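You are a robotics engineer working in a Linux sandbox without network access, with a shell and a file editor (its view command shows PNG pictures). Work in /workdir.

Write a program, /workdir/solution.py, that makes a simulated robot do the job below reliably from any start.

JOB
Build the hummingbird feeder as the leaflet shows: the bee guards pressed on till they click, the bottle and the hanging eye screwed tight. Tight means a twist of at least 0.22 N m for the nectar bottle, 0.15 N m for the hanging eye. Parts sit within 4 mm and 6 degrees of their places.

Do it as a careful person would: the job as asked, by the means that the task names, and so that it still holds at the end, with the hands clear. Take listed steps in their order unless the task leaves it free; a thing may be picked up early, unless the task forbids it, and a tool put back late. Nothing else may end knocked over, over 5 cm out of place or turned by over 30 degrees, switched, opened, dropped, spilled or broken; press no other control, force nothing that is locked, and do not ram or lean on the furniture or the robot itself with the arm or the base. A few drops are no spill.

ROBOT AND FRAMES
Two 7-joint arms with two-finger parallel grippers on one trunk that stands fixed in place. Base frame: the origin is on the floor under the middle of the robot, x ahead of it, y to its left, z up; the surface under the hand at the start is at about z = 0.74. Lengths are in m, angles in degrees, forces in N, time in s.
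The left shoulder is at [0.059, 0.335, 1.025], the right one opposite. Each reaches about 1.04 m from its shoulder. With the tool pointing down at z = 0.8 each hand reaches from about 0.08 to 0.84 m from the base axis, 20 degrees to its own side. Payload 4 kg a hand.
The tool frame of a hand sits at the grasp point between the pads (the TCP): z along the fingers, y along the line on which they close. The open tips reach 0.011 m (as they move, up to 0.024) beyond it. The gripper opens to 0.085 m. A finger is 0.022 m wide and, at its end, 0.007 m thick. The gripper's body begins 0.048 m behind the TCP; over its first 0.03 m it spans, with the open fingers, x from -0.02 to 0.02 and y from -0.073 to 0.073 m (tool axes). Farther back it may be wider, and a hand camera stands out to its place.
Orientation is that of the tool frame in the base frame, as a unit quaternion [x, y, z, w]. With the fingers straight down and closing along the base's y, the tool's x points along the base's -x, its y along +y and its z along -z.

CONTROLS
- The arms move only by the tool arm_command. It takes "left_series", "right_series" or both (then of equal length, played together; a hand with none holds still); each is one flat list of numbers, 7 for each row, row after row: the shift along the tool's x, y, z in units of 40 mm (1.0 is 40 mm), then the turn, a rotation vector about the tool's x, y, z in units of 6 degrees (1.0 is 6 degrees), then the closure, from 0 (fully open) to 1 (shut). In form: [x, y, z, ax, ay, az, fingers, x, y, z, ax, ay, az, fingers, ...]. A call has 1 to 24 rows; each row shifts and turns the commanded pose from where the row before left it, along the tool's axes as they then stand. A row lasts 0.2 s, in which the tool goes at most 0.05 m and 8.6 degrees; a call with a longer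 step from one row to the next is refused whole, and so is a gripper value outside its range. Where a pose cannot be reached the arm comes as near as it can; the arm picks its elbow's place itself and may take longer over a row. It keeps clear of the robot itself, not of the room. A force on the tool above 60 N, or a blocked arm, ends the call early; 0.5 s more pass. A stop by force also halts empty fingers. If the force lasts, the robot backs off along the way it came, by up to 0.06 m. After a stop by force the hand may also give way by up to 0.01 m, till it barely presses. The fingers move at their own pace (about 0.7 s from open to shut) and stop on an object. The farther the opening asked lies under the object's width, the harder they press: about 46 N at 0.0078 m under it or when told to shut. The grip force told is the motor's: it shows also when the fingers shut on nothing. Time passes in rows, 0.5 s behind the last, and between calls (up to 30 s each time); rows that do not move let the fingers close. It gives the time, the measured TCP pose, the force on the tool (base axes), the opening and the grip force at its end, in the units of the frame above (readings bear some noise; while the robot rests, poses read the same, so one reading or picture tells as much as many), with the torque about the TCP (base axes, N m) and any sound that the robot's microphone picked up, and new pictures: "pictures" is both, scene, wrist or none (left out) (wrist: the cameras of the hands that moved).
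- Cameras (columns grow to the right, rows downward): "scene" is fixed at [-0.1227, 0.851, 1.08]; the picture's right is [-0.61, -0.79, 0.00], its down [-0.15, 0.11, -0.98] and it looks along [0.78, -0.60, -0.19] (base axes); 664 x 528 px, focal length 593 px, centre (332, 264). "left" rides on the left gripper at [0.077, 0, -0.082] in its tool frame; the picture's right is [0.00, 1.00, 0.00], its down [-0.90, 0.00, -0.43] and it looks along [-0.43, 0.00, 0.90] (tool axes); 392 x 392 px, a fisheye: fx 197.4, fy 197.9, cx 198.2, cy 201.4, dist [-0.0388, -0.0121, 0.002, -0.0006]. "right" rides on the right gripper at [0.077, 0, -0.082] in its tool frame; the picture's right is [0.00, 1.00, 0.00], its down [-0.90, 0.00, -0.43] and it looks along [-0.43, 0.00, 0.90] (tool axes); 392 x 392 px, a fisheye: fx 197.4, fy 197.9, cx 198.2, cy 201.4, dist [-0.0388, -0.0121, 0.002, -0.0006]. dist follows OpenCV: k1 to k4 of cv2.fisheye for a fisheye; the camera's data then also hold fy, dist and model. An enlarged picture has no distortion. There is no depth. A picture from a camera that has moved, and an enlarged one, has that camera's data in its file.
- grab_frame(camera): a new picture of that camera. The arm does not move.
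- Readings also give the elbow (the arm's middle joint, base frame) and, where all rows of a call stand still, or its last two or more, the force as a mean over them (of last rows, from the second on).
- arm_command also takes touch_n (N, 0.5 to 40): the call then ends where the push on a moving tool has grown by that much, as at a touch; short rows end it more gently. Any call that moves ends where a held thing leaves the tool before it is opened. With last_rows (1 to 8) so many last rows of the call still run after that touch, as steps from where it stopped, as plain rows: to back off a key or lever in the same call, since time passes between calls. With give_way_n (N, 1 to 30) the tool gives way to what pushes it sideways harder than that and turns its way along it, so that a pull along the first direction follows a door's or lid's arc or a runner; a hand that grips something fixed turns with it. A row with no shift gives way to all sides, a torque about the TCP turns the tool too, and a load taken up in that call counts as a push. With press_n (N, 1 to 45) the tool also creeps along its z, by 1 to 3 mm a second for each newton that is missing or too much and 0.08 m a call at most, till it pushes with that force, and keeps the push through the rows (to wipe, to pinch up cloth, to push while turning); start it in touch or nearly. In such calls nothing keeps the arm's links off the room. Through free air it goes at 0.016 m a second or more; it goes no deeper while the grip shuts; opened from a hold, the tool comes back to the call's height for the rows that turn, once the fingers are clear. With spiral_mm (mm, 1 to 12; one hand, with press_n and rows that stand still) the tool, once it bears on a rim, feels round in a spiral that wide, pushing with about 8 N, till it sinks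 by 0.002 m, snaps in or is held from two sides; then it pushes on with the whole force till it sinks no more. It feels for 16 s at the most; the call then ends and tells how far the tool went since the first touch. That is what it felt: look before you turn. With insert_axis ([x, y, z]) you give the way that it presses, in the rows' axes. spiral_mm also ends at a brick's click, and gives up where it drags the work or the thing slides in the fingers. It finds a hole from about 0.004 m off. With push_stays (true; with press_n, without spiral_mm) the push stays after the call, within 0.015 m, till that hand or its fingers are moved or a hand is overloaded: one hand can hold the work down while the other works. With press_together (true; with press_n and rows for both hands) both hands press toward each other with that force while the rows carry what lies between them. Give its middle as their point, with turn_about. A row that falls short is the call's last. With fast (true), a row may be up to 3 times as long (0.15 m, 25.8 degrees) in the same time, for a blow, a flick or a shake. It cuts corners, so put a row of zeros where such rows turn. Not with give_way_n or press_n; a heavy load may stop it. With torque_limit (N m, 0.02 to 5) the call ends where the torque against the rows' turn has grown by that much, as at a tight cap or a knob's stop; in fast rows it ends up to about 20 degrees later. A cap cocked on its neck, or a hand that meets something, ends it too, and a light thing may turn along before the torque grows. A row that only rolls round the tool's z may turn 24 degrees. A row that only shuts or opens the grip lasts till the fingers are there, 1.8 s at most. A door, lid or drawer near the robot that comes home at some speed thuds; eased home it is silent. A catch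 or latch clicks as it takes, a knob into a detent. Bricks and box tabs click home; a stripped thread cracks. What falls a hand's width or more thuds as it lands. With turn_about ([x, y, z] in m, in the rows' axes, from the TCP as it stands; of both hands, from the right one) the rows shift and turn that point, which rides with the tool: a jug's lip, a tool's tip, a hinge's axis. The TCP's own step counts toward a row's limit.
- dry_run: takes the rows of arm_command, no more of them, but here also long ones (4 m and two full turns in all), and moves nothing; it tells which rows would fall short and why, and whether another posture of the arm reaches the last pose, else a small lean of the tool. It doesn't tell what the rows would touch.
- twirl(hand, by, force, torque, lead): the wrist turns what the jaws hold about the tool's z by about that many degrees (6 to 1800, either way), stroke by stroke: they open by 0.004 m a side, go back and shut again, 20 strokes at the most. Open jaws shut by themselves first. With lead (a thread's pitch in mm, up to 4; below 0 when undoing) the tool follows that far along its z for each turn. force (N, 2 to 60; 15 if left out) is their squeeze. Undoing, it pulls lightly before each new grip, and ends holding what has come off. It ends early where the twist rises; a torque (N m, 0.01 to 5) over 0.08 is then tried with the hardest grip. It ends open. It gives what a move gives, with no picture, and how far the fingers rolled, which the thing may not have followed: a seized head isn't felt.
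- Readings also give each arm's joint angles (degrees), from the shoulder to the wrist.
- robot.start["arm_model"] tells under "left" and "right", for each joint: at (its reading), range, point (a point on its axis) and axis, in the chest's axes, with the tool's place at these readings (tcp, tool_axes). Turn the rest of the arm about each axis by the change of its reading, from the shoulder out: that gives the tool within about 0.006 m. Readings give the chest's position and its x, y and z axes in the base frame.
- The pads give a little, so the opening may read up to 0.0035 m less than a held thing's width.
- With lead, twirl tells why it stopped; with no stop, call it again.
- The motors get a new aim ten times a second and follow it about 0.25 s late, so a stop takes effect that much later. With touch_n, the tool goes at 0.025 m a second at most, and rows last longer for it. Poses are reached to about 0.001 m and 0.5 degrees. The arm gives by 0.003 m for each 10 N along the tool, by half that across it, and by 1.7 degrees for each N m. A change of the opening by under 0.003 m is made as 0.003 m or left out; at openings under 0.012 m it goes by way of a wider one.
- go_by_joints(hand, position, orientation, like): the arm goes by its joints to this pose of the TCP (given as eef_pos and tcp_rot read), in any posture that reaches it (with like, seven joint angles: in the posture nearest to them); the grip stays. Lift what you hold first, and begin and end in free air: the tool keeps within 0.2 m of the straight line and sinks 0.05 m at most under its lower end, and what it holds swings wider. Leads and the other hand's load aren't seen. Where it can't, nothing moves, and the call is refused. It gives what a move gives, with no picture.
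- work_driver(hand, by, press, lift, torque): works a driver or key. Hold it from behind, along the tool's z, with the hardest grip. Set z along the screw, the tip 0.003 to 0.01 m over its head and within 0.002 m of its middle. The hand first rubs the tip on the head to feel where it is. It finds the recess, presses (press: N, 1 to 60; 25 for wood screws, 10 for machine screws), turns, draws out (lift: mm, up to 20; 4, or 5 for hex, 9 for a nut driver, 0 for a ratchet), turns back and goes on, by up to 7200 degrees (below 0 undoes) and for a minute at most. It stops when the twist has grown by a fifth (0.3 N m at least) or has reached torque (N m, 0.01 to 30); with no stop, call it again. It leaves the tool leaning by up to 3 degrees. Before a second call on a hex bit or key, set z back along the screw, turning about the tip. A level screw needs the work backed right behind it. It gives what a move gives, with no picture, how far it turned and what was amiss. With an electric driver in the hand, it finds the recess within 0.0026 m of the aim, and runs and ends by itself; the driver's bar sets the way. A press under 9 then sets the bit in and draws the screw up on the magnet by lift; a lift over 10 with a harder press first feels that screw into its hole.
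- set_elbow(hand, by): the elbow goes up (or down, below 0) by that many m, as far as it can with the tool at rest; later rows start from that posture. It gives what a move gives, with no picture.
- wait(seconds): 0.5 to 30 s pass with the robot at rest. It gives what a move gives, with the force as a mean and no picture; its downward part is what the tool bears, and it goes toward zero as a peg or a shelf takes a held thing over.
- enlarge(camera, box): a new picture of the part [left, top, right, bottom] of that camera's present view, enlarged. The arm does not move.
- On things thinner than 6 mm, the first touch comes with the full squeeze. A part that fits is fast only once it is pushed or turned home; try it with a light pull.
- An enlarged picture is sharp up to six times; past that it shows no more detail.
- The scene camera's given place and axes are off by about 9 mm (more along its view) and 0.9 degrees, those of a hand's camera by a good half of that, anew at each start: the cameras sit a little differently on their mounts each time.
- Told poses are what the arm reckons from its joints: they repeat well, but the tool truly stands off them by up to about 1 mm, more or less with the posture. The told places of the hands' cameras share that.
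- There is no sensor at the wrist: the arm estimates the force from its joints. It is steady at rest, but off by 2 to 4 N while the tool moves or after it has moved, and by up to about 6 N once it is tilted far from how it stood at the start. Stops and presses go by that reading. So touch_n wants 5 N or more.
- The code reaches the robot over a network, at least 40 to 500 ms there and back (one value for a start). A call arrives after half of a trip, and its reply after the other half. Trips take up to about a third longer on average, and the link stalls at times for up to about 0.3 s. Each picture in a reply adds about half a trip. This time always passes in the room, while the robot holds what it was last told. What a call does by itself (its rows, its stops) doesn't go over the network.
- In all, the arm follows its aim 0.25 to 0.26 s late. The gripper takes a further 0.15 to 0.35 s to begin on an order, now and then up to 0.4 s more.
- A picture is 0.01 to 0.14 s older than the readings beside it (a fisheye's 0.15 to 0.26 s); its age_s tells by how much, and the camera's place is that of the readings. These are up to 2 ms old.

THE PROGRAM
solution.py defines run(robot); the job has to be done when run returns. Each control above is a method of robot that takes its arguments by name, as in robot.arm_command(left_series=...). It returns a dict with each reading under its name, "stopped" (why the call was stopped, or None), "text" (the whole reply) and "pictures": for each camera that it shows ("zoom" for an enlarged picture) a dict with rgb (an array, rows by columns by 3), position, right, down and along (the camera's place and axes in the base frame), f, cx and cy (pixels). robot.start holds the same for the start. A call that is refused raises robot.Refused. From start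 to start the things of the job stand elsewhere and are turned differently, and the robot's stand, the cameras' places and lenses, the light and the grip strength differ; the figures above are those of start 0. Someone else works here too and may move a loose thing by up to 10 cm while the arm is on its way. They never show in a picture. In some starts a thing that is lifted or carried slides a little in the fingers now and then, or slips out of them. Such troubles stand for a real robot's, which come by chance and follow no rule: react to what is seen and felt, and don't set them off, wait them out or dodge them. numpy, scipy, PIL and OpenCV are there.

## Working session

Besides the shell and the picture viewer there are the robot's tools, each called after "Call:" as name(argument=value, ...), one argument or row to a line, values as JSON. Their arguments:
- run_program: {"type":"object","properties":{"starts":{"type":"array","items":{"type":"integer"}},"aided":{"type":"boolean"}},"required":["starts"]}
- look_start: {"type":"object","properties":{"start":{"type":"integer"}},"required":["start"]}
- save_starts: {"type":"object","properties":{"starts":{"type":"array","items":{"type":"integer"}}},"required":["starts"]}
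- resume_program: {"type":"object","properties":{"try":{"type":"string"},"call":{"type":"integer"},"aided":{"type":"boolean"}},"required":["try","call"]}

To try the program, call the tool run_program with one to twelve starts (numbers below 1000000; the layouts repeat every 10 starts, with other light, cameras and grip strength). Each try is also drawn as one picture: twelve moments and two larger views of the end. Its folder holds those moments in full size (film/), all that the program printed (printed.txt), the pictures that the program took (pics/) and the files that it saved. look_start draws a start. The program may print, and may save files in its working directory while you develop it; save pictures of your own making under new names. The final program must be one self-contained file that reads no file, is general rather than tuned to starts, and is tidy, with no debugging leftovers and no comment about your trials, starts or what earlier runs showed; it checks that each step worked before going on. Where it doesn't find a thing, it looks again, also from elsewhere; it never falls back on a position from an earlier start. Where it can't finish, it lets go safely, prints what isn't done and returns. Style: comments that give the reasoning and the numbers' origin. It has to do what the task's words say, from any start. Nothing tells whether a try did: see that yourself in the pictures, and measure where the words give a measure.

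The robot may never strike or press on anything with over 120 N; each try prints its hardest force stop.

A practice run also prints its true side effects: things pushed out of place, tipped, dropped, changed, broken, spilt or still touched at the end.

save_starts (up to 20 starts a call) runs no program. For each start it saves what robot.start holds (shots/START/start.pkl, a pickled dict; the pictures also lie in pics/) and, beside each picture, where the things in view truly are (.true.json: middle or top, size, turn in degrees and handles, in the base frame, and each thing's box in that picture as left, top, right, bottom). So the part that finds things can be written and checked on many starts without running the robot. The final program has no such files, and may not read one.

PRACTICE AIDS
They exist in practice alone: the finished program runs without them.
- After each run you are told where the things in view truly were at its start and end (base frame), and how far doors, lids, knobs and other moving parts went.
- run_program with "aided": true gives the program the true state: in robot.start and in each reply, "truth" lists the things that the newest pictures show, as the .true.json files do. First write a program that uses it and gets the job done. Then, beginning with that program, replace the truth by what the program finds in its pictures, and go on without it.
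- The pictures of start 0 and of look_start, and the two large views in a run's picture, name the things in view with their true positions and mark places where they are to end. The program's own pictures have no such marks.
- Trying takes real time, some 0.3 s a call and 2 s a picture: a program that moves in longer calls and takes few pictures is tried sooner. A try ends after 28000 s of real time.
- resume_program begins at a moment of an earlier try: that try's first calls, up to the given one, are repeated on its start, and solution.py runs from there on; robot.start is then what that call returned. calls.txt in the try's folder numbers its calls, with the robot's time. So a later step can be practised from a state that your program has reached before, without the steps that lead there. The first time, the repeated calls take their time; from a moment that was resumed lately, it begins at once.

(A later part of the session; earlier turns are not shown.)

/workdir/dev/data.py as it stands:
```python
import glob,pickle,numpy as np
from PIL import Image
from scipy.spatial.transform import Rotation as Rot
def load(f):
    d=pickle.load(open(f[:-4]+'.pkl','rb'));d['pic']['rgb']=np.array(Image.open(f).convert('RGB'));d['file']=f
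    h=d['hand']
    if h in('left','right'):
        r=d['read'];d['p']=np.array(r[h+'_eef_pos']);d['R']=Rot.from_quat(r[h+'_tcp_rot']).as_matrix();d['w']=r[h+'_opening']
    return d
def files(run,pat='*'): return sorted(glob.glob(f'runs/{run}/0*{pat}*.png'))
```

```bash
cd /workdir && grep -h -A1 "out of reach\|blocked" runs/011_start4*/log.txt | cut -c1-420 | head -24; grep -rh -i "dry\|would fall\|in reach" runs/00[2-5]*/printed.txt | cut -c1-500 | head -8
```

```text
[39.3] cal r p=[0.6229,-0.2547,0.8348] e=[0.0,0.0,0.0] [0.0,0.0,0.0] F=[0.0,-0.5,0.2] T=[-0.14,0.04,-0.01] w=0.0853 gf=0.1 q7=-175.1  ['right hand out of reach, approached as far as the arm can: row 1 (row 1: joint 7 at its end (1 is at the shoulder); short by 0.001 m and 4.0 degrees)']
    model [   0.39 -180.     10.46  180.  ] true [42.8, 46.6, 55.8, 112.0, -88.7, 37.5, -175.1]
--
[40.7] top hanging eye r p=[0.623,-0.254,0.8484] e=[0.0,0.0,0.0] [0.0,0.0,0.0] F=[-1.1,-0.8,0.5] T=[-0.01,-0.18,-0.14] w=0.0853 gf=0.1 q7=-175.7  ['right hand out of reach, approached as far as the arm can: row 1 (row 1: joint 7 at its end (1 is at the shoulder); short by 0.021 m and 1.0 degrees)']
    model [ 0.49  0.   17.7  -0.  ] true [48.1, 51.0, 67.2, 112.2, -90.6, 47.1, -175.7]
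--
[37.7] cal r p=[0.6275,-0.0952,0.8235] e=[0.0,0.0,0.0] [0.0,0.0,0.0] F=[-0.6,-0.5,1.6] T=[0.44,-0.19,0.17] w=0.0853 gf=0.1 q7=-175.1  ['right hand out of reach, approached as far as the arm can: row 5 (row 5: joint 6, 7 at its end (1 is at the shoulder); short by 0.001 m and 8.0 degrees)']
    model [   0.44 -180.      3.22  180.  ] true [-0.1, 119.2, -141.5, 107.2, -31.6, -117.6, -175.1]
--
[97.4] cal l p=[0.636,0.148,0.8336] e=[0.0,0.0,0.0] [0.0,0.0,0.0] F=[0.2,-0.5,-1.5] T=[0.27,0.06,0.1] w=0.0853 gf=0.2 q7=175.4  ['left hand out of reach, approached as far as the arm can: row 1 (row 1: joint 7 at its end (1 is at the shoulder); short by 0.001 m and 8.0 degrees)']
    model [   0.42 -180.      6.21  180.  ] true [-20.8, 65.9, -74.5, 98.7, 91.3, 58.7, 175.4]
--
[98.3] top nectar bottle l p=[0.6353,0.1482,0.8382] e=[0.0,0.0,0.0] [0.0,0.0,0.0] F=[0.0,-0.2,-1.4] T=[0.2,0.01,-0.05] w=0.0853 gf=0.1 q7=175.7  ['left hand out of reach, approached as far as the arm can: row 1 (row 1: joint 7 at its end (1 is at the shoulder); short by 0.032 m and 0.0 degrees)']
    model [ 0.42  0.   18.79  0.  ] true [-21.2, 66.5, -76.3, 98.6, 91.5, 60.4, 175.7]
--
[36.7] cal r p=[0.4713,-0.2939,0.8302] e=[0.0,0.0,0.0] [0.0,0.0,0.0] F=[0.8,1.2,1.1] T=[-0.38,0.48,-0.35] w=0.0853 gf=0.0 q7=-176.6  ['right hand out of reach, approached as far as the arm can: row 8 (row 8: joint 4, 5, 7 at its end (1 is at the shoulder); short by 0.001 m and 8.0 degrees)']
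    model [   0.24 -180.     30.13  180.  ] true [7.0, 27.7, 3.7, 144.6, -174.2, 26.8, -176.6]
--
[93.9] cal l p=[0.5154,0.273,0.8308] e=[0.0,0.0,0.0] [0.0,0.0,0.0] F=[-0.4,-0.1,1.6] T=[-0.03,0.0,0.04] w=0.0853 gf=0.0 q7=176.2  ['left hand out of reach, approached as far as the arm can: row 8 (row 8: joint 5, 7 at its end (1 is at the shoulder); short by 0.001 m and 8.0 degrees)']
    model [   0.29 -180.     23.3   180.  ] true [3.4, 29.7, -4.5, 136.2, 174.8, 20.2, 176.2]
--
[123.3] top bee guard l p=[0.4427,0.3258,0.8484] e=[0.0,0.0,0.0] [0.0,0.0,0.0] F=[-0.3,-2.8,1.3] T=[0.27,0.0,0.06] w=0.0853 gf=0.0 q7=175.4  ['left hand out of reach, approached as far as the arm can: row 1 (row 1: joint 7 at its end (1 is at the shoulder); short by 0.001 m and 7.0 degrees)']
    model [   0.27 -180.      6.01  180.  ] true [55.1, 65.3, 103.5, 141.0, 90.6, -78.9, 175.4]
--
dry_run real 0.46 clock None None
{'stopped': None, 'text': 'every row is in reach', 'every row is in reach': '', 'truth': [{'name': 'feeder base', 'centre': [0.72, 0.257, 0.767], 'size': [0.148, 0.148, 0.054], 'yaw': 91.0, 'tilt': 0, 'foot_top_z': [0.74, 0.794]}, {'name': 'perch ring', 'centre': [0.74, 0.492, 0.747], 'size': [0.203, 0.203, 0.014], 'yaw': -136.0, 'tilt': 0, 'foot_top_z': [0.74, 0.754]}, {'name': 'gasket', 'centre': [0.534, 0.274, 0.743], 'size': [0.04, 0.04, 0.006], 'yaw': 100.0, 'tilt': 0, 'foot_top_z': [0.74, 
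dry_run real 1.13 clock None None
{'stopped': None, 'text': 'left hand would fall short: row 1 (row 1: joint 6, 7 at its end (1 is at the shoulder); short by 0.002 m and 121.0 degrees; another posture of the arm reaches the last pose)', 'left hand would fall short': 'row 1 (row 1: joint 6, 7 at its end (1 is at the shoulder); short by 0.002 m and 121.0 degrees; another posture of the arm reaches the last pose)', 'truth': [{'name': 'feeder base', 'centre': [0.72, 0.257, 0.767], 'size': [0.148, 0.148, 0.054], 'yaw': 91.0, 'tilt': 
dry_run real 1.06 clock None None
{'stopped': None, 'text': 'left hand would fall short: row 1 (row 1: joint 4 at its end (1 is at the shoulder); short by 0.094 m and 0.0 degrees; no clear posture reaches the last pose from here; it does with the tool turned by [0.0, -30.0, 0.0] degrees about the base axes)', 'left hand would fall short': 'row 1 (row 1: joint 4 at its end (1 is at the shoulder); short by 0.094 m and 0.0 degrees; no clear posture reaches the last pose from here; it does with the tool turned by [0.0, -30.0, 0.0] d
```

```bash
cd /workdir && for s in 44 47; do grep -h "^\[.*\] \(hover\|down\|grip\|before\|over\|lower\|up\|relax\)" runs/011_start$s/log.txt | sed -n '14,44p' | cut -c1-150; echo; done; grep -h "'bee guard'" runs/011_start4[1467]/log.txt | grep "true" | cut -c1-150
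```

```text
[154.5] up l p=[0.7548,0.2294,0.8508] e=[0.8,1.3,-2.2] [0.2,0.1,-0.1] F=[0.3,-0.2,-0.4] T=[0.1,0.15,0.08] w=0.0179 gf=0.1 q7=-5.4  
[158.0] hover flower l p=[0.5361,0.2486,0.803] e=[1.1,0.6,0.3] [0.1,-0.1,0.1] F=[0.9,-0.1,2.4] T=[-0.01,0.08,-0.09] w=0.0451 gf=0.1 q7=20.3  
[159.8] down l p=[0.5356,0.2485,0.7674] e=[0.6,0.5,-0.3] [0.1,-0.1,0.1] F=[0.6,0.1,2.6] T=[-0.04,0.18,-0.02] w=0.0451 gf=0.1 q7=20.5  
[161.2] grip l p=[0.5359,0.2486,0.7673] e=[0.9,0.6,-0.4] [0.1,-0.1,0.1] F=[0.7,-0.9,2.6] T=[0.07,0.17,-0.05] w=0.03 gf=18.4 q7=20.5  
[163.7] before l p=[0.6909,0.2543,0.8278] e=[1.9,0.7,0.1] [0.4,0.1,0.0] F=[-0.1,0.6,1.0] T=[-0.12,0.03,-0.09] w=0.03 gf=16.8 q7=5.2  
[165.0] over l p=[0.7105,0.2504,0.8242] e=[1.5,0.3,-0.5] [0.4,0.2,0.0] F=[-0.5,-0.6,0.6] T=[-0.08,-0.03,-0.2] w=0.03 gf=17.0 q7=4.6  
[167.0] lower l p=[0.7102,0.2503,0.8018] e=[1.2,0.2,0.1] [0.4,0.2,0.0] F=[-0.3,0.0,1.9] T=[-0.08,-0.05,-0.07] w=0.03 gf=17.3 q7=4.7  
[168.6] grip l p=[0.7102,0.2504,0.8017] e=[1.2,0.3,0.0] [0.4,0.2,0.0] F=[-0.4,0.1,2.1] T=[-0.08,-0.08,-0.07] w=0.0375 gf=0.1 q7=4.7  
[170.2] up l p=[0.7093,0.2502,0.8351] e=[0.3,0.1,-1.6] [0.4,0.2,0.0] F=[0.6,0.7,0.8] T=[-0.14,0.08,-0.13] w=0.0375 gf=0.1 q7=4.5  
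[174.2] hover flower l p=[0.6052,0.0642,0.8043] e=[1.2,1.3,-0.7] [0.2,0.0,-0.1] F=[-0.4,1.1,0.8] T=[0.09,0.15,-0.4] w=0.0445 gf=0.0 q7=28.7  
[175.8] down l p=[0.6049,0.0636,0.7688] e=[0.9,0.7,-1.2] [0.2,0.0,-0.1] F=[-0.8,0.5,1.4] T=[0.28,0.16,-0.27] w=0.0445 gf=0.0 q7=29.2  
[177.2] grip l p=[0.6048,0.0637,0.7689] e=[0.8,0.8,-1.1] [0.2,0.0,-0.1] F=[-0.5,0.6,1.6] T=[0.28,0.2,-0.3] w=0.0305 gf=18.5 q7=29.1  
[179.9] before l p=[0.7063,0.208,0.8294] e=[1.4,0.7,-0.6] [0.4,-0.1,-0.2] F=[-1.5,0.6,1.2] T=[0.02,-0.2,-0.24] w=0.0305 gf=18.0 q7=15.2  
[181.2] over l p=[0.725,0.2024,0.8261] e=[0.0,0.1,-0.9] [0.4,0.0,-0.2] F=[-3.0,0.5,0.6] T=[0.01,-0.3,-0.15] w=0.0305 gf=17.9 q7=14.5  
[183.3] lower l p=[0.7259,0.2024,0.8033] e=[0.9,0.1,-0.7] [0.4,-0.1,-0.2] F=[0.3,0.5,1.8] T=[0.04,0.16,-0.03] w=0.0305 gf=17.6 q7=15.0  
[184.9] grip l p=[0.7259,0.2026,0.8033] e=[0.9,0.3,-0.7] [0.4,-0.1,-0.4] F=[0.2,0.5,1.8] T=[0.05,0.17,-0.03] w=0.0375 gf=0.1 q7=15.0  
[186.5] up l p=[0.7261,0.2027,0.8368] e=[1.1,0.4,-2.2] [0.1,0.0,-0.2] F=[0.5,0.3,0.0] T=[0.03,0.01,-0.1] w=0.0375 gf=0.0 q7=14.2  
[190.3] hover flower l p=[0.5141,-0.114,0.8027] e=[-0.6,0.4,-2.3] [0.1,0.1,-0.0] F=[0.1,1.2,1.7] T=[0.08,0.09,-0.33] w=0.0445 gf=0.1 q7=1.1  
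[192.6] down l p=[0.5154,-0.1144,0.769] e=[0.7,0.0,-1.0] [0.0,0.1,-0.1] F=[-0.4,1.8,0.3] T=[-0.17,0.12,-0.36] w=0.0445 gf=0.1 q7=1.4  
[193.9] grip l p=[0.5151,-0.1144,0.7686] e=[0.4,0.0,-1.4] [0.1,0.1,-0.0] F=[-0.5,2.6,-0.1] T=[-0.25,0.08,-0.37] w=0.0305 gf=18.5 q7=1.4  
[197.7] before l p=[0.7229,0.2901,0.83] e=[0.6,0.7,0.0] [0.3,-0.3,-0.1] F=[-1.0,-0.8,0.3] T=[0.3,-0.13,-0.13] w=0.03 gf=17.5 q7=14.6  
[198.9] over l p=[0.7447,0.2874,0.826] e=[1.0,0.1,-1.0] [0.2,0.4,-0.2] F=[-1.4,-0.1,1.1] T=[0.04,-0.18,-0.14] w=0.03 gf=17.9 q7=13.5  
[200.9] lower l p=[0.745,0.2873,0.8036] e=[1.3,0.0,-0.4] [0.3,0.2,-0.1] F=[-0.3,0.8,2.6] T=[0.07,0.14,-0.17] w=0.03 gf=18.1 q7=14.1  
[202.0] grip l p=[0.745,0.2873,0.804] e=[1.3,0.0,0.0] [0.2,0.2,-0.2] F=[-0.3,0.8,2.6] T=[0.08,0.15,-0.16] w=0.0372 gf=0.0 q7=14.1  
[202.9] up l p=[0.744,0.2869,0.839] e=[0.3,-0.4,0.0] [0.3,0.3,-0.2] F=[1.3,-0.3,0.8] T=[0.4,0.23,-0.16] w=0.0372 gf=0.2 q7=13.1  
[205.8] hover guard l p=[0.5965,0.2271,0.8022] e=[0.5,0.1,-0.3] [0.2,-0.0,0.1] F=[-0.3,0.7,2.1] T=[-0.08,-0.19,-0.2] w=0.0305 gf=0.0 q7=10.1  
[207.3] down l p=[0.5967,0.2272,0.7669] e=[0.7,0.2,-0.6] [0.2,-0.0,0.1] F=[-0.5,0.0,2.2] T=[0.13,-0.22,0.03] w=0.0305 gf=0.0 q7=11.6  
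[208.6] grip l p=[0.5965,0.2272,0.767] e=[0.5,0.2,-0.5] [0.2,-0.0,0.1] F=[-0.5,0.0,2.0] T=[0.13,-0.23,0.04] w=0.0151 gf=38.5 q7=11.6  
[211.0] before l p=[0.6879,0.254,0.8271] e=[0.9,0.4,-0.4] [0.4,0.1,-0.3] F=[-0.3,-0.7,0.9] T=[0.12,-0.05,-0.06] w=0.0151 gf=39.1 q7=8.4  
[212.3] over l p=[0.7083,0.2508,0.8239] e=[0.3,0.4,-0.6] [0.4,0.2,-0.2] F=[-1.4,0.1,1.2] T=[-0.04,-0.33,-0.11] w=0.0151 gf=38.4 q7=7.6  
[214.5] lower l p=[0.708,0.25,0.8129] e=[0.0,0.0,0.0] [0.0,0.0,0.0] F=[0.8,1.0,2.5] T=[-0.13,0.03,-0.09] w=0.0151 gf=39.0 q7=7.6 stopped in row 5 (lef

[177.1] up l p=[0.7486,0.1258,0.8503] e=[-0.4,-1.3,-2.7] [0.3,0.1,0.1] F=[-0.4,0.7,-0.2] T=[-0.06,-0.11,0.22] w=0.0177 gf=0.1 q7=-11.3  
[182.4] hover flower l p=[0.5294,0.0706,0.8025] e=[-0.6,-0.4,-0.2] [0.1,0.3,0.2] F=[-0.6,0.5,-0.5] T=[-0.03,-0.12,0.2] w=0.0449 gf=0.0 q7=40.5  
[184.4] down l p=[0.5296,0.0709,0.7674] e=[-0.4,-0.1,-0.3] [0.1,0.3,0.1] F=[0.3,1.3,0.5] T=[-0.25,0.02,0.31] w=0.0449 gf=0.0 q7=41.8  
[185.8] grip l p=[0.5296,0.0706,0.7678] e=[-0.4,-0.4,0.1] [0.1,0.3,0.1] F=[0.2,1.3,0.2] T=[-0.25,0.01,0.31] w=0.0299 gf=17.1 q7=41.8  
[189.0] before l p=[0.6875,0.1736,0.8281] e=[-0.4,0.1,0.4] [0.0,0.1,0.2] F=[-0.1,-0.3,-1.2] T=[0.22,-0.17,0.16] w=0.0299 gf=21.1 q7=24.1  
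[190.6] over l p=[0.7097,0.1675,0.8253] e=[0.2,-0.4,0.6] [0.0,0.1,0.2] F=[0.9,0.0,0.6] T=[0.13,0.03,0.1] w=0.0299 gf=21.1 q7=20.5  
[192.9] lower l p=[0.7089,0.1677,0.8012] e=[-0.6,-0.2,-0.5] [0.0,0.2,0.2] F=[0.1,0.2,-0.7] T=[0.09,-0.07,0.17] w=0.0299 gf=20.9 q7=21.2  
[194.4] grip l p=[0.709,0.1677,0.8014] e=[-0.5,-0.2,-0.3] [0.0,0.2,0.2] F=[-0.1,0.0,-0.7] T=[0.13,-0.1,0.17] w=0.0372 gf=0.3 q7=21.2  
[195.4] up l p=[0.7089,0.168,0.8367] e=[-0.6,0.1,0.0] [0.0,0.2,0.2] F=[-0.1,0.9,-1.1] T=[-0.1,-0.12,0.13] w=0.0372 gf=0.1 q7=19.9  
[199.0] hover flower l p=[0.595,0.0658,0.8042] e=[-0.8,0.5,-0.8] [0.4,0.1,0.1] F=[-0.3,0.5,0.4] T=[-0.15,-0.11,0.02] w=0.0444 gf=0.1 q7=54.3  
[200.8] down l p=[0.5958,0.0656,0.7689] e=[0.0,0.3,-1.1] [0.4,0.1,0.1] F=[-1.4,-1.9,0.0] T=[0.16,-0.3,0.38] w=0.0444 gf=0.0 q7=62.1  
[202.3] grip l p=[0.5956,0.0654,0.7694] e=[-0.2,0.1,-0.6] [0.2,0.1,0.1] F=[-1.2,-1.9,0.1] T=[0.17,-0.27,0.38] w=0.0304 gf=17.0 q7=62.2  
[205.0] before l p=[0.6873,0.1236,0.8294] e=[-0.6,0.3,-0.6] [0.5,0.2,0.0] F=[-1.0,-0.8,-0.3] T=[0.02,-0.31,0.13] w=0.0304 gf=17.4 q7=60.7  
[206.7] over l p=[0.7092,0.1149,0.8263] e=[-0.2,-1.0,-0.7] [0.4,0.3,-0.1] F=[-0.6,1.7,0.4] T=[-0.25,-0.24,-0.13] w=0.0304 gf=17.2 q7=56.5  
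[209.0] lower l p=[0.7086,0.1159,0.8036] e=[-0.8,-0.0,-0.4] [0.4,0.2,-0.1] F=[0.3,-0.4,0.6] T=[-0.04,-0.11,-0.07] w=0.0304 gf=17.5 q7=59.7  
[210.4] grip l p=[0.7085,0.116,0.8034] e=[-0.9,0.1,-0.6] [0.4,0.2,-0.1] F=[0.7,-0.2,1.3] T=[-0.07,0.01,-0.1] w=0.0376 gf=0.0 q7=59.7  
[211.4] up l p=[0.7088,0.1151,0.8385] e=[-0.6,-0.8,-0.5] [0.4,0.2,-0.1] F=[-0.6,-0.3,0.1] T=[-0.06,-0.16,0.18] w=0.0376 gf=0.0 q7=55.2  
[215.6] hover flower l p=[0.5862,-0.1786,0.8026] e=[-1.2,-0.6,-2.4] [0.5,0.1,0.0] F=[0.0,0.0,-0.1] T=[-0.03,-0.17,0.35] w=0.0449 gf=0.0 q7=13.6  
[217.3] down l p=[0.5866,-0.1779,0.7684] e=[-0.8,0.1,-1.6] [0.5,0.1,-0.1] F=[0.3,-0.3,0.7] T=[-0.08,-0.03,0.17] w=0.0449 gf=0.0 q7=14.8  
[218.9] grip l p=[0.5862,-0.1779,0.7683] e=[-1.2,0.1,-1.7] [0.5,0.1,-0.1] F=[0.1,-0.4,0.5] T=[-0.06,-0.1,0.2] w=0.0304 gf=21.2 q7=14.8  
[222.8] before l p=[0.7324,0.1953,0.8302] e=[-0.6,-0.0,0.2] [0.4,0.2,0.0] F=[-1.5,-0.1,-0.1] T=[-0.15,-0.18,0.2] w=0.0304 gf=21.1 q7=40.2  
[225.2] over l p=[0.7543,0.1912,0.8276] e=[-0.8,0.4,0.6] [0.5,0.2,-0.1] F=[0.4,-0.7,0.0] T=[-0.09,-0.2,0.16] w=0.0304 gf=21.0 q7=36.9  
[227.4] lower l p=[0.7545,0.1904,0.8205] e=[0.0,0.0,0.0] [0.0,0.0,0.0] F=[-1.2,0.7,-0.5] T=[-0.3,-0.39,0.11] w=0.0304 gf=21.8 q7=37.0 stopped in row 1
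[233.4] grip l p=[0.7545,0.1911,0.8027] e=[0.1,-0.4,0.2] [-0.1,0.0,-0.1] F=[-0.4,-1.2,-0.3] T=[-0.07,-0.09,0.02] w=0.0376 gf=0.3 q7=39.4  
[234.5] up l p=[0.7547,0.1912,0.8382] e=[-0.4,0.4,-0.8] [-0.1,0.1,-0.1] F=[0.1,-0.2,-2.0] T=[-0.04,-0.1,0.18] w=0.0372 gf=0.1 q7=36.1  
[238.6] hover guard l p=[0.5952,0.2441,0.8015] e=[0.2,-0.9,-1.0] [0.3,-0.1,-0.2] F=[-0.8,0.6,-1.5] T=[-0.01,-0.15,0.34] w=0.0296 gf=0.0 q7=39.2  
[240.4] down l p=[0.5954,0.2448,0.7666] e=[0.4,-0.2,-0.9] [0.3,-0.0,-0.1] F=[-0.9,0.7,-0.1] T=[-0.06,-0.27,0.11] w=0.0296 gf=0.1 q7=40.5  
[241.8] grip l p=[0.5953,0.2448,0.7668] e=[0.3,-0.2,-0.7] [0.3,-0.1,-0.1] F=[-0.9,0.6,0.1] T=[-0.05,-0.29,0.11] w=0.0156 gf=36.0 q7=40.5  
[244.4] before l p=[0.6884,0.1694,0.827] e=[-0.1,-0.5,-0.5] [-0.1,-0.1,-0.0] F=[0.6,0.7,0.6] T=[-0.23,-0.05,0.13] w=0.0156 gf=35.7 q7=25.1  
[246.2] over l p=[0.7099,0.1641,0.8238] e=[0.0,-0.7,-0.7] [-0.1,-0.1,-0.0] F=[1.2,1.4,-0.5] T=[-0.1,0.08,0.16] w=0.0156 gf=35.6 q7=21.5  
[248.4] lower l p=[0.7096,0.164,0.8185] e=[0.0,0.0,0.0] [0.0,0.0,0.0] F=[0.5,0.9,-0.3] T=[-0.08,-0.03,0.2] w=0.0156 gf=35.8 q7=21.5 stopped in row 4 (

  true {'name': 'bee guard', 'centre': [0.561, 0.228, 0.808], 'size': [0.016, 0.016, 0.015], 'yaw': -58.0, 'tilt': 0, 'foot_top_z': [0.8, 0.815]} {'na
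  true {'name': 'bee guard', 'centre': [0.582, 0.274, 0.809], 'size': [0.016, 0.016, 0.015], 'yaw': -160.0, 'tilt': 0, 'foot_top_z': [0.802, 0.817]} {
  true {'name': 'bee guard', 'centre': [0.612, 0.204, 0.806], 'size': [0.016, 0.016, 0.015], 'yaw': -41.0, 'tilt': 0, 'foot_top_z': [0.798, 0.813]} {'
  true {'name': 'bee guard', 'centre': [0.687, 0.254, 0.807], 'size': [0.016, 0.016, 0.015], 'yaw': 140.0, 'tilt': 0, 'foot_top_z': [0.8, 0.815]} {'na
  true {'name': 'bee guard', 'centre': [0.712, 0.206, 0.808], 'size': [0.016, 0.016, 0.015], 'yaw': 173.0, 'tilt': 0, 'foot_top_z': [0.8, 0.815]} {'na
  true {'name': 'bee guard', 'centre': [0.725, 0.288, 0.804], 'size': [0.016, 0.016, 0.015], 'yaw': 32.0, 'tilt': 0, 'foot_top_z': [0.797, 0.812]} {'n
  true {'name': 'bee guard', 'centre': [0.614, 0.18, 0.805], 'size': [0.016, 0.016, 0.015], 'yaw': -50.0, 'tilt': 0, 'foot_top_z': [0.797, 0.813]} {'n
  true {'name': 'bee guard', 'centre': [0.612, 0.126, 0.808], 'size': [0.016, 0.016, 0.015], 'yaw': -141.0, 'tilt': 1, 'foot_top_z': [0.8, 0.816]} {'n
  true {'name': 'bee guard', 'centre': [0.679, 0.182, 0.805], 'size': [0.016, 0.016, 0.015], 'yaw': -152.0, 'tilt': 1, 'foot_top_z': [0.798, 0.813]} {
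  true {'name': 'bee guard', 'centre': [0.689, 0.169, 0.808], 'size': [0.016, 0.016, 0.015], 'yaw': -88.0, 'tilt': 0, 'foot_top_z': [0.8, 0.815]} {'na
  true {'name': 'bee guard', 'centre': [0.699, 0.117, 0.807], 'size': [0.016, 0.016, 0.015], 'yaw': -150.0, 'tilt': 0, 'foot_top_z': [0.799, 0.814]} {
  true {'name': 'bee guard', 'centre': [0.738, 0.192, 0.808], 'size': [0.016, 0.016, 0.015], 'yaw': 158.0, 'tilt': 0, 'foot_top_z': [0.8, 0.815]} {'na
```

```bash
cd /workdir && grep -h "other arm" runs/01*/log.txt runs/00[789]*/log.txt | cut -c1-260; grep -v "model\|TRUE" runs/010_start10/log.txt | sed -n '/hold model/,$p' | cut -c1-190 | head -48
```

```text
(no output)
```

```bash
cd /workdir && ls runs/010_start10 | grep -v "png\|pkl"; grep -l "other arm" runs/*/*.txt; grep -h "other arm" runs/*/*.txt | cut -c1-260;  grep -v "model \[\|TRUE" runs/009_start20/log.txt | sed -n '/hold model/,$p' | cut -c1-170 | head -60
```

```text
calls.txt
film
log.txt
pics
printed.txt
solution.py
runs/006_start20/log.txt
[27.2] upright l p=[0.6183,-0.0673,0.8709] e=[74.2,-454.7,81.1] [119.5,12.0,-79.4] F=[-1.2,2.2,-3.0] T=[0.16,-0.32,-0.19] w=0.0 gf=35.4 q7=-94.5  ['left hand out of reach, approached as far as the arm can: row 1 (row 1: the arm would meet the other arm; short 
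[34.4] back l p=[0.6213,-0.0659,0.8822] e=[110.9,-468.9,24.0] [119.6,11.6,-79.5] F=[-1.3,1.5,-1.2] T=[0.21,-0.07,-0.13] w=0.0496 gf=0.1 q7=-65.3  ['left hand out of reach, approached as far as the arm can: row 1 (row 1: the arm would meet the other arm; short 
```

```bash
cd /workdir && grep -v "model \[\|TRUE" runs/010_start10/log.txt | tail -42 | cut -c1-200; grep -v "model \[\|TRUE" runs/009_start20/log.txt | tail -30 | cut -c1-200
```

```text
174.9 ramp tot 770 tau 0.472 RF [-6.7, 3.2, -1.0] RT 0.47 LT 0.65 LF [2.7, -7.9, 5.7] lag 0.78 z 0.8866 q7 -65.5  
175.7 ramp tot 772 tau 0.544 RF [-6.5, 4.7, -0.6] RT 0.47 LT 0.52 LF [4.1, -7.5, 6.4] lag 0.71 z 0.8867 q7 -63.8  
176.6 ramp tot 774 tau 0.571 RF [-7.0, 4.8, -0.4] RT 0.46 LT 0.62 LF [2.7, -8.2, 6.5] lag 0.90 z 0.887 q7 -61.9  
177.4 ramp tot 776 tau 0.572 RF [-7.4, 5.5, -0.5] RT 0.51 LT 0.6 LF [3.0, -8.1, 7.5] lag 0.99 z 0.887 q7 -60.2  
178.2 ramp tot 778 tau 0.546 RF [-6.7, 6.5, 0.1] RT 0.57 LT 0.68 LF [2.7, -10.5, 7.4] lag 0.67 z 0.8873 q7 -58.2  
179.1 ramp tot 780 tau 0.610 RF [-7.0, 7.2, 0.1] RT 0.55 LT 0.69 LF [3.0, -10.0, 6.5] lag 0.83 z 0.8876 q7 -56.4  
179.9 ramp tot 782 tau 0.704 RF [-5.8, 8.1, 1.2] RT 0.47 LT 0.76 LF [3.1, -9.7, 7.3] lag 0.98 z 0.8879 q7 -54.5  
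180.9 ramp tot 784 tau 0.693 RF [-6.8, 8.2, 0.6] RT 0.51 LT 0.95 LF [2.9, -11.5, 7.2] lag 0.97 z 0.8882 q7 -52.7  
181.9 ramp tot 786 tau 0.622 RF [-6.3, 8.4, 0.5] RT 0.58 LT 0.86 LF [2.5, -11.6, 6.5] lag 1.18 z 0.8883 q7 -51.1  
182.7 ramp tot 788 tau 0.713 RF [-6.3, 9.5, 1.0] RT 0.55 LT 0.92 LF [2.4, -12.7, 7.2] lag 1.23 z 0.8885 q7 -49.3  
183.5 ramp tot 790 tau 0.857 RF [-7.2, 10.3, 0.8] RT 0.47 LT 1.11 LF [2.8, -12.9, 6.6] lag 1.18 z 0.8887 q7 -47.4  
184.3 ramp tot 792 tau 0.694 RF [-7.4, 9.8, 1.6] RT 0.61 LT 1.24 LF [3.6, -14.7, 8.8] lag 1.29 z 0.889 q7 -45.6  
185.3 ramp tot 794 tau 0.991 RF [-6.7, 12.2, 1.0] RT 0.43 LT 1.16 LF [0.6, -15.5, 7.8] lag 1.28 z 0.889 q7 -43.8  
186.1 ramp tot 796 tau 1.070 RF [-7.3, 12.8, 1.1] RT 0.4 LT 1.16 LF [2.8, -15.8, 7.9] lag 1.28 z 0.8892 q7 -41.9  
186.9 ramp tot 798 tau 0.975 RF [-6.7, 13.0, 2.0] RT 0.49 LT 1.26 LF [2.2, -14.1, 8.1] lag 1.43 z 0.8897 q7 -40.1  
187.8 ramp tot 800 tau 1.085 RF [-7.3, 13.7, 1.8] RT 0.43 LT 1.13 LF [2.8, -16.0, 9.2] lag 1.47 z 0.8901 q7 -38.1  
188.7 ramp tot 802 tau 1.052 RF [-7.8, 13.9, 2.2] RT 0.49 LT 1.16 LF [2.3, -16.4, 8.1] lag 1.15 z 0.8898 q7 -35.9  
189.5 ramp tot 804 tau 1.077 RF [-7.3, 14.7, 2.7] RT 0.5 LT 1.07 LF [1.0, -16.5, 8.4] lag 1.34 z 0.8899 q7 -34.4  
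190.4 ramp tot 806 tau 0.968 RF [-5.6, 15.4, 2.1] RT 0.61 LT 1.07 LF [0.8, -18.4, 8.9] lag 1.16 z 0.8903 q7 -32.2  
191.2 ramp tot 808 tau 0.947 RF [-5.5, 15.7, 2.7] RT 0.65 LT 1.31 LF [1.4, -17.7, 8.7] lag 1.35 z 0.8904 q7 -30.6  
192.0 ramp tot 810 tau 1.039 RF [-5.1, 16.8, 2.0] RT 0.61 LT 1.28 LF [2.4, -18.5, 7.7] lag 1.32 z 0.8908 q7 -28.6  
192.8 ramp tot 812 tau 1.122 RF [-4.9, 17.5, 2.6] RT 0.56 LT 1.16 LF [1.8, -18.7, 9.8] lag 1.43 z 0.8908 q7 -26.9  
193.7 ramp tot 814 tau 1.028 RF [-4.9, 18.0, 2.3] RT 0.69 LT 1.42 LF [1.2, -18.9, 10.9] lag 1.40 z 0.891 q7 -25.1  
194.5 ramp tot 816 tau 1.228 RF [-5.0, 19.4, 1.7] RT 0.57 LT 1.36 LF [1.3, -20.5, 10.2] lag 1.40 z 0.8911 q7 -23.3  
195.4 ramp tot 818 tau 1.140 RF [-5.3, 19.1, 1.7] RT 0.65 LT 1.07 LF [0.0, -20.1, 8.3] lag 1.06 z 0.8916 q7 -21.0  
196.2 ramp tot 820 tau 1.120 RF [-5.8, 18.4, 1.5] RT 0.64 LT 1.17 LF [1.6, -18.3, 10.1] lag 1.19 z 0.8916 q7 -19.2  
197.1 ramp tot 822 tau 1.122 RF [-6.4, 18.3, 2.5] RT 0.65 LT 1.11 LF [2.4, -19.1, 9.8] lag 0.97 z 0.8918 q7 -17.3  
197.9 ramp tot 824 tau 1.165 RF [-6.4, 18.5, 2.1] RT 0.62 LT 1.05 LF [4.7, -20.6, 10.8] lag 1.12 z 0.8919 q7 -15.6  
198.7 ramp tot 826 tau 0.997 RF [-6.3, 17.3, 2.0] RT 0.72 LT 0.9 LF [6.4, -19.8, 10.2] lag 1.03 z 0.8921 q7 -13.6  
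199.7 ramp tot 828 tau 1.051 RF [-6.8, 17.1, 1.8] RT 0.67 LT 0.99 LF [5.7, -20.1, 10.8] lag 1.07 z 0.8921 q7 -11.8  
200.5 ramp tot 830 tau 1.145 RF [-7.5, 17.4, 1.9] RT 0.61 LT 1.33 LF [3.3, -21.3, 10.9] lag 1.22 z 0.8921 q7 -10.2  
201.3 ramp tot 832 tau 1.202 RF [-7.9, 17.8, 1.7] RT 0.59 LT 1.35 LF [3.3, -20.4, 9.5] lag 1.38 z 0.8923 q7 -8.5  
202.2 ramp tot 834 tau 1.194 RF [-8.0, 18.2, 1.8] RT 0.63 LT 1.33 LF [3.3, -20.4, 11.8] lag 1.32 z 0.8924 q7 -6.5  
203.0 ramp tot 836 tau 1.264 RF [-7.4, 19.5, 1.8] RT 0.63 LT 1.39 LF [4.0, -19.9, 11.4] lag 1.36 z 0.8924 q7 -4.6  
203.9 ramp tot 838 tau 0.991 RF [-8.8, 16.7, 0.7] RT 0.77 LT 0.93 LF [5.9, -20.4, 10.8] lag 0.38 z 0.8933 q7 -1.4  
204.7 ramp tot 840 tau 1.020 RF [-8.9, 16.7, 1.0] RT 0.75 LT 1.04 LF [6.6, -19.3, 12.5] lag 0.66 z 0.8938 q7 0.3  
205.6 ramp tot 842 tau 1.070 RF [-8.7, 17.1, 0.7] RT 0.72 LT 0.87 LF [6.3, -20.1, 12.9] lag 0.83 z 0.8942 q7 1.8  
207.1 ramp tot 844 tau 0.226 RF [-4.8, -2.6, -0.6] RT 0.33 LT -0.03 LF [5.5, -1.5, 3.5] lag 0.00 z 0.8941 q7 4.5 stopped in row 1 (left hand): the held thing left the tool; the commanded pose is now t
208.4 unload tot 842 tau 0.145 RF [-6.1, -4.7, -0.6] RT 0.33 LT 0.03 LF [5.1, 1.4, 5.3] lag -0.05 z 0.8924 q7 2.8  
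[209.9] relax l p=[0.7269,0.2416,0.8914] e=[0.0,0.0,0.0] [0.0,0.0,0.0] F=[2.1,-0.8,1.2] T=[0.1,-0.12,0.01] w=0.0 gf=28.6 q7=2.8 stopped in row 1 (left hand): the held thing left the tool; the commande
[211.5] grip l p=[0.7266,0.2421,0.8917] e=[-0.3,0.5,0.3] [0.0,0.0,0.0] F=[-0.3,-1.1,0.4] T=[0.26,-0.17,-0.04] w=0.0748 gf=0.1 q7=2.9  
[212.5] up l p=[0.7266,0.2419,0.9617] e=[-0.3,0.3,0.3] [-0.0,-0.1,0.0] F=[-0.9,-0.1,0.0] T=[0.02,-0.33,0.01] w=0.0748 gf=0.0 q7=0.7  
[300.8] ramp l p=[0.72,0.2646,0.9567] e=[-0.1,-0.3,2.9] [-0.1,-0.1,0.4] F=[-2.0,2.2,2.9] T=[-0.3,-0.2,0.0] w=0.0061 gf=42.4 q7=150.3  ['stops so far: 1, the hardest at 60 N']
[301.7] ramp l p=[0.72,0.2646,0.9567] e=[-0.1,-0.3,2.9] [-0.1,-0.1,0.4] F=[-0.9,1.9,2.6] T=[-0.14,0.07,0.04] w=0.0061 gf=42.8 q7=153.3  ['stops so far: 1, the hardest at 60 N']
[303.0] ramp l p=[0.72,0.2647,0.9567] e=[-0.1,-0.2,2.9] [-0.2,-0.1,0.2] F=[-1.9,1.0,2.6] T=[-0.02,-0.13,0.16] w=0.0061 gf=43.0 q7=156.2  ['stops so far: 1, the hardest at 60 N']
[303.9] ramp l p=[0.72,0.2647,0.9567] e=[-0.1,-0.2,2.9] [-0.2,-0.1,0.2] F=[-1.8,1.5,3.2] T=[0.07,-0.15,0.1] w=0.0061 gf=42.9 q7=159.2  ['stops so far: 1, the hardest at 60 N']
[304.8] ramp l p=[0.72,0.2648,0.9567] e=[-0.1,-0.1,2.9] [-0.2,-0.1,0.5] F=[-2.1,2.3,3.6] T=[-0.03,-0.2,0.06] w=0.0061 gf=42.5 q7=161.9  ['stops so far: 1, the hardest at 60 N']
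[305.7] ramp l p=[0.72,0.2649,0.9567] e=[-0.1,-0.0,2.9] [-0.2,-0.1,0.3] F=[-2.6,0.9,3.5] T=[-0.08,-0.28,-0.14] w=0.0061 gf=42.7 q7=165.0  ['stops so far: 1, the hardest at 60 N']
[306.6] ramp l p=[0.72,0.2649,0.9566] e=[-0.1,-0.0,2.8] [-0.2,-0.1,0.4] F=[-1.2,1.0,2.8] T=[0.1,-0.12,-0.03] w=0.0061 gf=42.8 q7=167.7  ['stops so far: 1, the hardest at 60 N']
[307.8] ramp l p=[0.72,0.265,0.9566] e=[-0.1,0.1,2.8] [-0.2,-0.1,0.4] F=[-1.1,0.8,3.8] T=[0.26,0.09,-0.13] w=0.0061 gf=42.5 q7=170.7  ['stops so far: 1, the hardest at 60 N']
[308.7] ramp l p=[0.7201,0.265,0.9566] e=[-0.0,0.1,2.8] [-0.2,-0.1,0.4] F=[-1.4,-0.4,3.8] T=[0.24,0.09,-0.04] w=0.0061 gf=42.3 q7=173.5  ['stops so far: 1, the hardest at 60 N']
[309.6] ramp l p=[0.7201,0.2651,0.9566] e=[-0.0,0.2,2.8] [-0.1,-0.0,0.1] F=[-0.8,-0.7,3.1] T=[0.27,-0.1,-0.07] w=0.0061 gf=42.1 q7=175.6  ['stops so far: 1, the hardest at 60 N']
[310.5] ramp l p=[0.7205,0.2646,0.9566] e=[0.4,-0.3,2.8] [0.0,-0.1,0.2] F=[1.5,-0.2,2.9] T=[0.11,0.16,-0.04] w=0.0061 gf=43.0 q7=175.3  ['stops so far: 1, the hardest at 60 N']
[311.4] ramp l p=[0.7202,0.2646,0.9566] e=[0.1,-0.3,2.8] [0.1,-0.2,0.1] F=[1.7,1.2,2.7] T=[-0.12,0.09,-0.03] w=0.0061 gf=42.7 q7=175.3  ['stops so far: 1, the hardest at 60 N']
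[313.0] ramp l p=[0.7195,0.2634,0.9567] e=[-0.6,-1.5,2.9] [-0.1,-0.0,-0.0] F=[-1.8,-0.1,1.5] T=[-0.15,-0.06,-0.08] w=0.0061 gf=43.0 q7=175.5  ['stops so far: 1, the hardest at 60 N']
[313.9] ramp l p=[0.7193,0.2635,0.9567] e=[-0.8,-1.4,2.9] [-0.1,-0.1,2.5] F=[0.3,-0.2,2.5] T=[0.06,0.01,-0.01] w=0.0061 gf=42.8 q7=175.5  ['stops so far: 1, the hardest at 60 N']
[314.9] ramp l p=[0.7192,0.2636,0.9567] e=[-0.9,-1.3,2.9] [-0.1,-0.1,4.9] F=[0.7,0.4,2.2] T=[-0.02,-0.03,-0.03] w=0.0061 gf=43.1 q7=175.9  ['stops so far: 1, the hardest at 60 N']
[315.8] ramp l p=[0.7186,0.2636,0.9569] e=[-1.5,-1.3,3.1] [-0.3,-0.2,7.9] F=[1.0,1.2,2.1] T=[-0.13,-0.04,-0.01] w=0.0061 gf=43.3 q7=175.6  ['stops so far: 1, the hardest at 60 N']
[316.7] ramp l p=[0.7181,0.2634,0.957] e=[-2.0,-1.5,3.2] [-0.3,-0.3,10.4] F=[1.4,0.1,3.1] T=[-0.05,0.11,0.05] w=0.0061 gf=42.7 q7=175.8  ['stops so far: 1, the hardest at 60 N']
[317.9] ramp l p=[0.7177,0.2635,0.9569] e=[-2.4,-1.4,3.1] [-0.3,-0.3,13.4] F=[1.6,0.6,2.9] T=[-0.03,0.04,0.02] w=0.0061 gf=42.7 q7=175.6  ['stops so far: 1, the hardest at 60 N']
[318.8] ramp l p=[0.7172,0.2635,0.9571] e=[-2.9,-1.4,3.3] [-0.3,-0.6,15.8] F=[1.5,0.4,4.1] T=[0.08,0.05,-0.03] w=0.0061 gf=42.6 q7=175.8  ['stops so far: 1, the hardest at 60 N']
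[319.7] ramp l p=[0.7168,0.2631,0.9573] e=[-3.3,-1.8,3.5] [-0.5,-0.6,18.5] F=[0.6,0.6,5.2] T=[-0.01,-0.05,0.01] w=0.0061 gf=43.1 q7=175.7  ['stops so far: 1, the hardest at 60 N']
[320.6] ramp l p=[0.7168,0.2631,0.9573] e=[-3.3,-1.8,3.5] [-0.5,-0.6,21.4] F=[0.9,0.4,5.4] T=[-0.09,-0.04,0.03] w=0.0061 gf=42.5 q7=175.9  ['stops so far: 1, the hardest at 60 N']
[321.5] ramp l p=[0.7156,0.2629,0.9577] e=[-4.5,-2.0,3.9] [-0.4,-1.0,23.8] F=[2.8,-1.0,6.1] T=[0.02,0.05,0.05] w=0.0061 gf=42.5 q7=175.6  ['stops so far: 1, the hardest at 60 N']
[322.7] ramp l p=[0.7155,0.263,0.9576] e=[-4.6,-1.9,3.8] [-0.5,-1.0,26.8] F=[2.5,-1.0,6.0] T=[0.03,0.09,0.09] w=0.0061 gf=42.6 q7=175.5  ['stops so far: 1, the hardest at 60 N']
[323.6] ramp l p=[0.7151,0.2629,0.9577] e=[-5.0,-2.0,3.9] [-0.5,-1.2,29.4] F=[2.7,-1.0,7.2] T=[0.32,0.1,0.03] w=0.0061 gf=42.6 q7=175.7  ['stops so far: 1, the hardest at 60 N']
[324.5] ramp l p=[0.7146,0.263,0.958] e=[-5.5,-1.9,4.2] [-0.5,-1.3,32.3] F=[2.4,-1.0,7.1] T=[0.27,0.03,0.0] w=0.0061 gf=43.2 q7=175.3  ['stops so far: 1, the hardest at 60 N']
[325.5] ramp l p=[0.7147,0.2629,0.9579] e=[-5.4,-2.0,4.1] [-0.5,-1.3,34.8] F=[3.6,-0.5,6.9] T=[0.07,0.17,0.06] w=0.0061 gf=43.0 q7=175.9  ['stops so far: 1, the hardest at 60 N']
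[326.3] ramp l p=[0.7137,0.2635,0.9583] e=[-6.4,-1.4,4.5] [-0.8,-1.5,37.4] F=[3.4,-0.6,8.0] T=[-0.04,0.2,-0.01] w=0.0061 gf=42.9 q7=175.8  ['stops so far: 1, the hardest at 60 N']
[328.2] relax l p=[0.713,0.2627,0.9582] e=[-7.1,-2.2,-0.1] [-0.7,-1.6,37.4] F=[3.2,0.6,3.5] T=[-0.19,0.08,-0.08] w=0.0061 gf=42.9 q7=175.5  ['stops so far: 1, the hardest at 60 N']
[330.1] grip l p=[0.7132,0.2627,0.9582] e=[-6.9,-2.2,-0.1] [-0.8,-1.5,37.4] F=[0.8,0.5,-0.7] T=[-0.18,0.17,-0.03] w=0.0419 gf=0.0 q7=175.6  ['stops so far: 1, the hardest at 60 N']
[331.0] up l p=[0.7132,0.2627,0.9582] e=[0.0,0.0,0.0] [0.0,0.0,0.0] F=[0.8,0.4,-0.8] T=[-0.18,0.18,-0.04] w=0.0419 gf=0.0 q7=175.6  ['left hand out of reach, approached as far as the arm can: row 1 (r
```

```bash
cd /workdir && cat > /tmp/t.py <<'E'
import sys;sys.path[:0]=['/workdir/dev','/workdir']
from vt import *
np.set_printoptions(precision=5,suppress=True)
for f in ['001_sv_fish','002_sv_tile','003_sv_tile','042_ring_over','040_ring_held','073_guard_before','054_flower_before']:
    d=load(f'runs/011_start44/{f}.png');p=d['pic']
    print(f,p['rgb'].shape,{k:v for k,v in p.items() if k!='rgb'}, d['read'][d['hand']+'_tcp_rot'],d['R'].T@p['along'])
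print(d['read']['text'])
print([k for k in d['read']])
E
python3 /tmp/t.py
```

```text
001_sv_fish (392, 392, 3) {'position': array([ 0.5357, -0.1992,  1.1465]), 'right': array([ 0.0002, -1.    ,  0.0025]), 'down': array([-1.    , -0.0002,  0.0079]), 'along': array([-0.0079, -0.0024, -1.    ]), 'f': 197.4, 'cx': 198.2, 'cy': 201.4, 'fy': 197.9, 'dist': array([-0.0388, -0.0121,  0.002 , -0.0006]), 'model': 'fisheye', 'age_s': 0.193} [0.976, 0.001, 0.216, 0.001] [-0.42912  0.       0.90328]
002_sv_tile (392, 392, 3) {'position': array([ 0.5357, -0.1992,  1.1466]), 'right': array([ 0.0004, -1.    ,  0.0025]), 'down': array([-1.    , -0.0004,  0.0078]), 'along': array([-0.0078, -0.0024, -1.    ]), 'f': 450.6, 'cx': 358.7, 'cy': 249.9, 'age_s': 0.161} [0.976, 0.001, 0.216, 0.001] [-0.42903  0.       0.90333]
003_sv_tile (392, 392, 3) {'position': array([ 0.5357, -0.1992,  1.1466]), 'right': array([ 0.0003, -1.    ,  0.0025]), 'down': array([-1.    , -0.0003,  0.0078]), 'along': array([-0.0078, -0.0024, -1.    ]), 'f': 400.6, 'cx': 361.9, 'cy': 534.6, 'age_s': 0.19} [0.976, 0.001, 0.216, 0.001] [-0.42903  0.       0.90333]
042_ring_over (392, 392, 3) {'position': array([0.7006, 0.1312, 0.9137]), 'right': array([-0.906 , -0.4232, -0.0021]), 'down': array([-0.3828,  0.8176,  0.4301]), 'along': array([-0.1803,  0.3905, -0.9028]), 'f': 91.4, 'cx': 195.8, 'cy': 195.8, 'age_s': 0.167} [0.844, -0.537, -0.001, 0.0] [-0.42859 -0.00309  0.90352]
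040_ring_held (392, 392, 3) {'position': array([0.657 , 0.4337, 0.8793]), 'right': array([-0.8748, -0.4845,  0.0017]), 'down': array([-0.436 ,  0.7887,  0.4335]), 'along': array([-0.2114,  0.3784, -0.9012]), 'f': 91.4, 'cx': 195.8, 'cy': 195.8, 'age_s': 0.173} [0.862, -0.507, -0.004, 0.001] [-0.42814 -0.00434  0.90372]Traceback (most recent call last):
  File "/tmp/t.py", line 5, in <module>
    d=load(f'runs/011_start44/{f}.png');p=d['pic']
  File "/workdir/dev/data.py", line 5, in load
    d=pickle.load(open(f[:-4]+'.pkl','rb'));d['pic']['rgb']=np.array(Image.open(f).convert('RGB'));d['file']=f
                  ~~~~^^^^^^^^^^^^^^^^^^^^
FileNotFoundError: [Errno 2] No such file or directory: 'runs/011_start44/073_guard_before.pkl'
```

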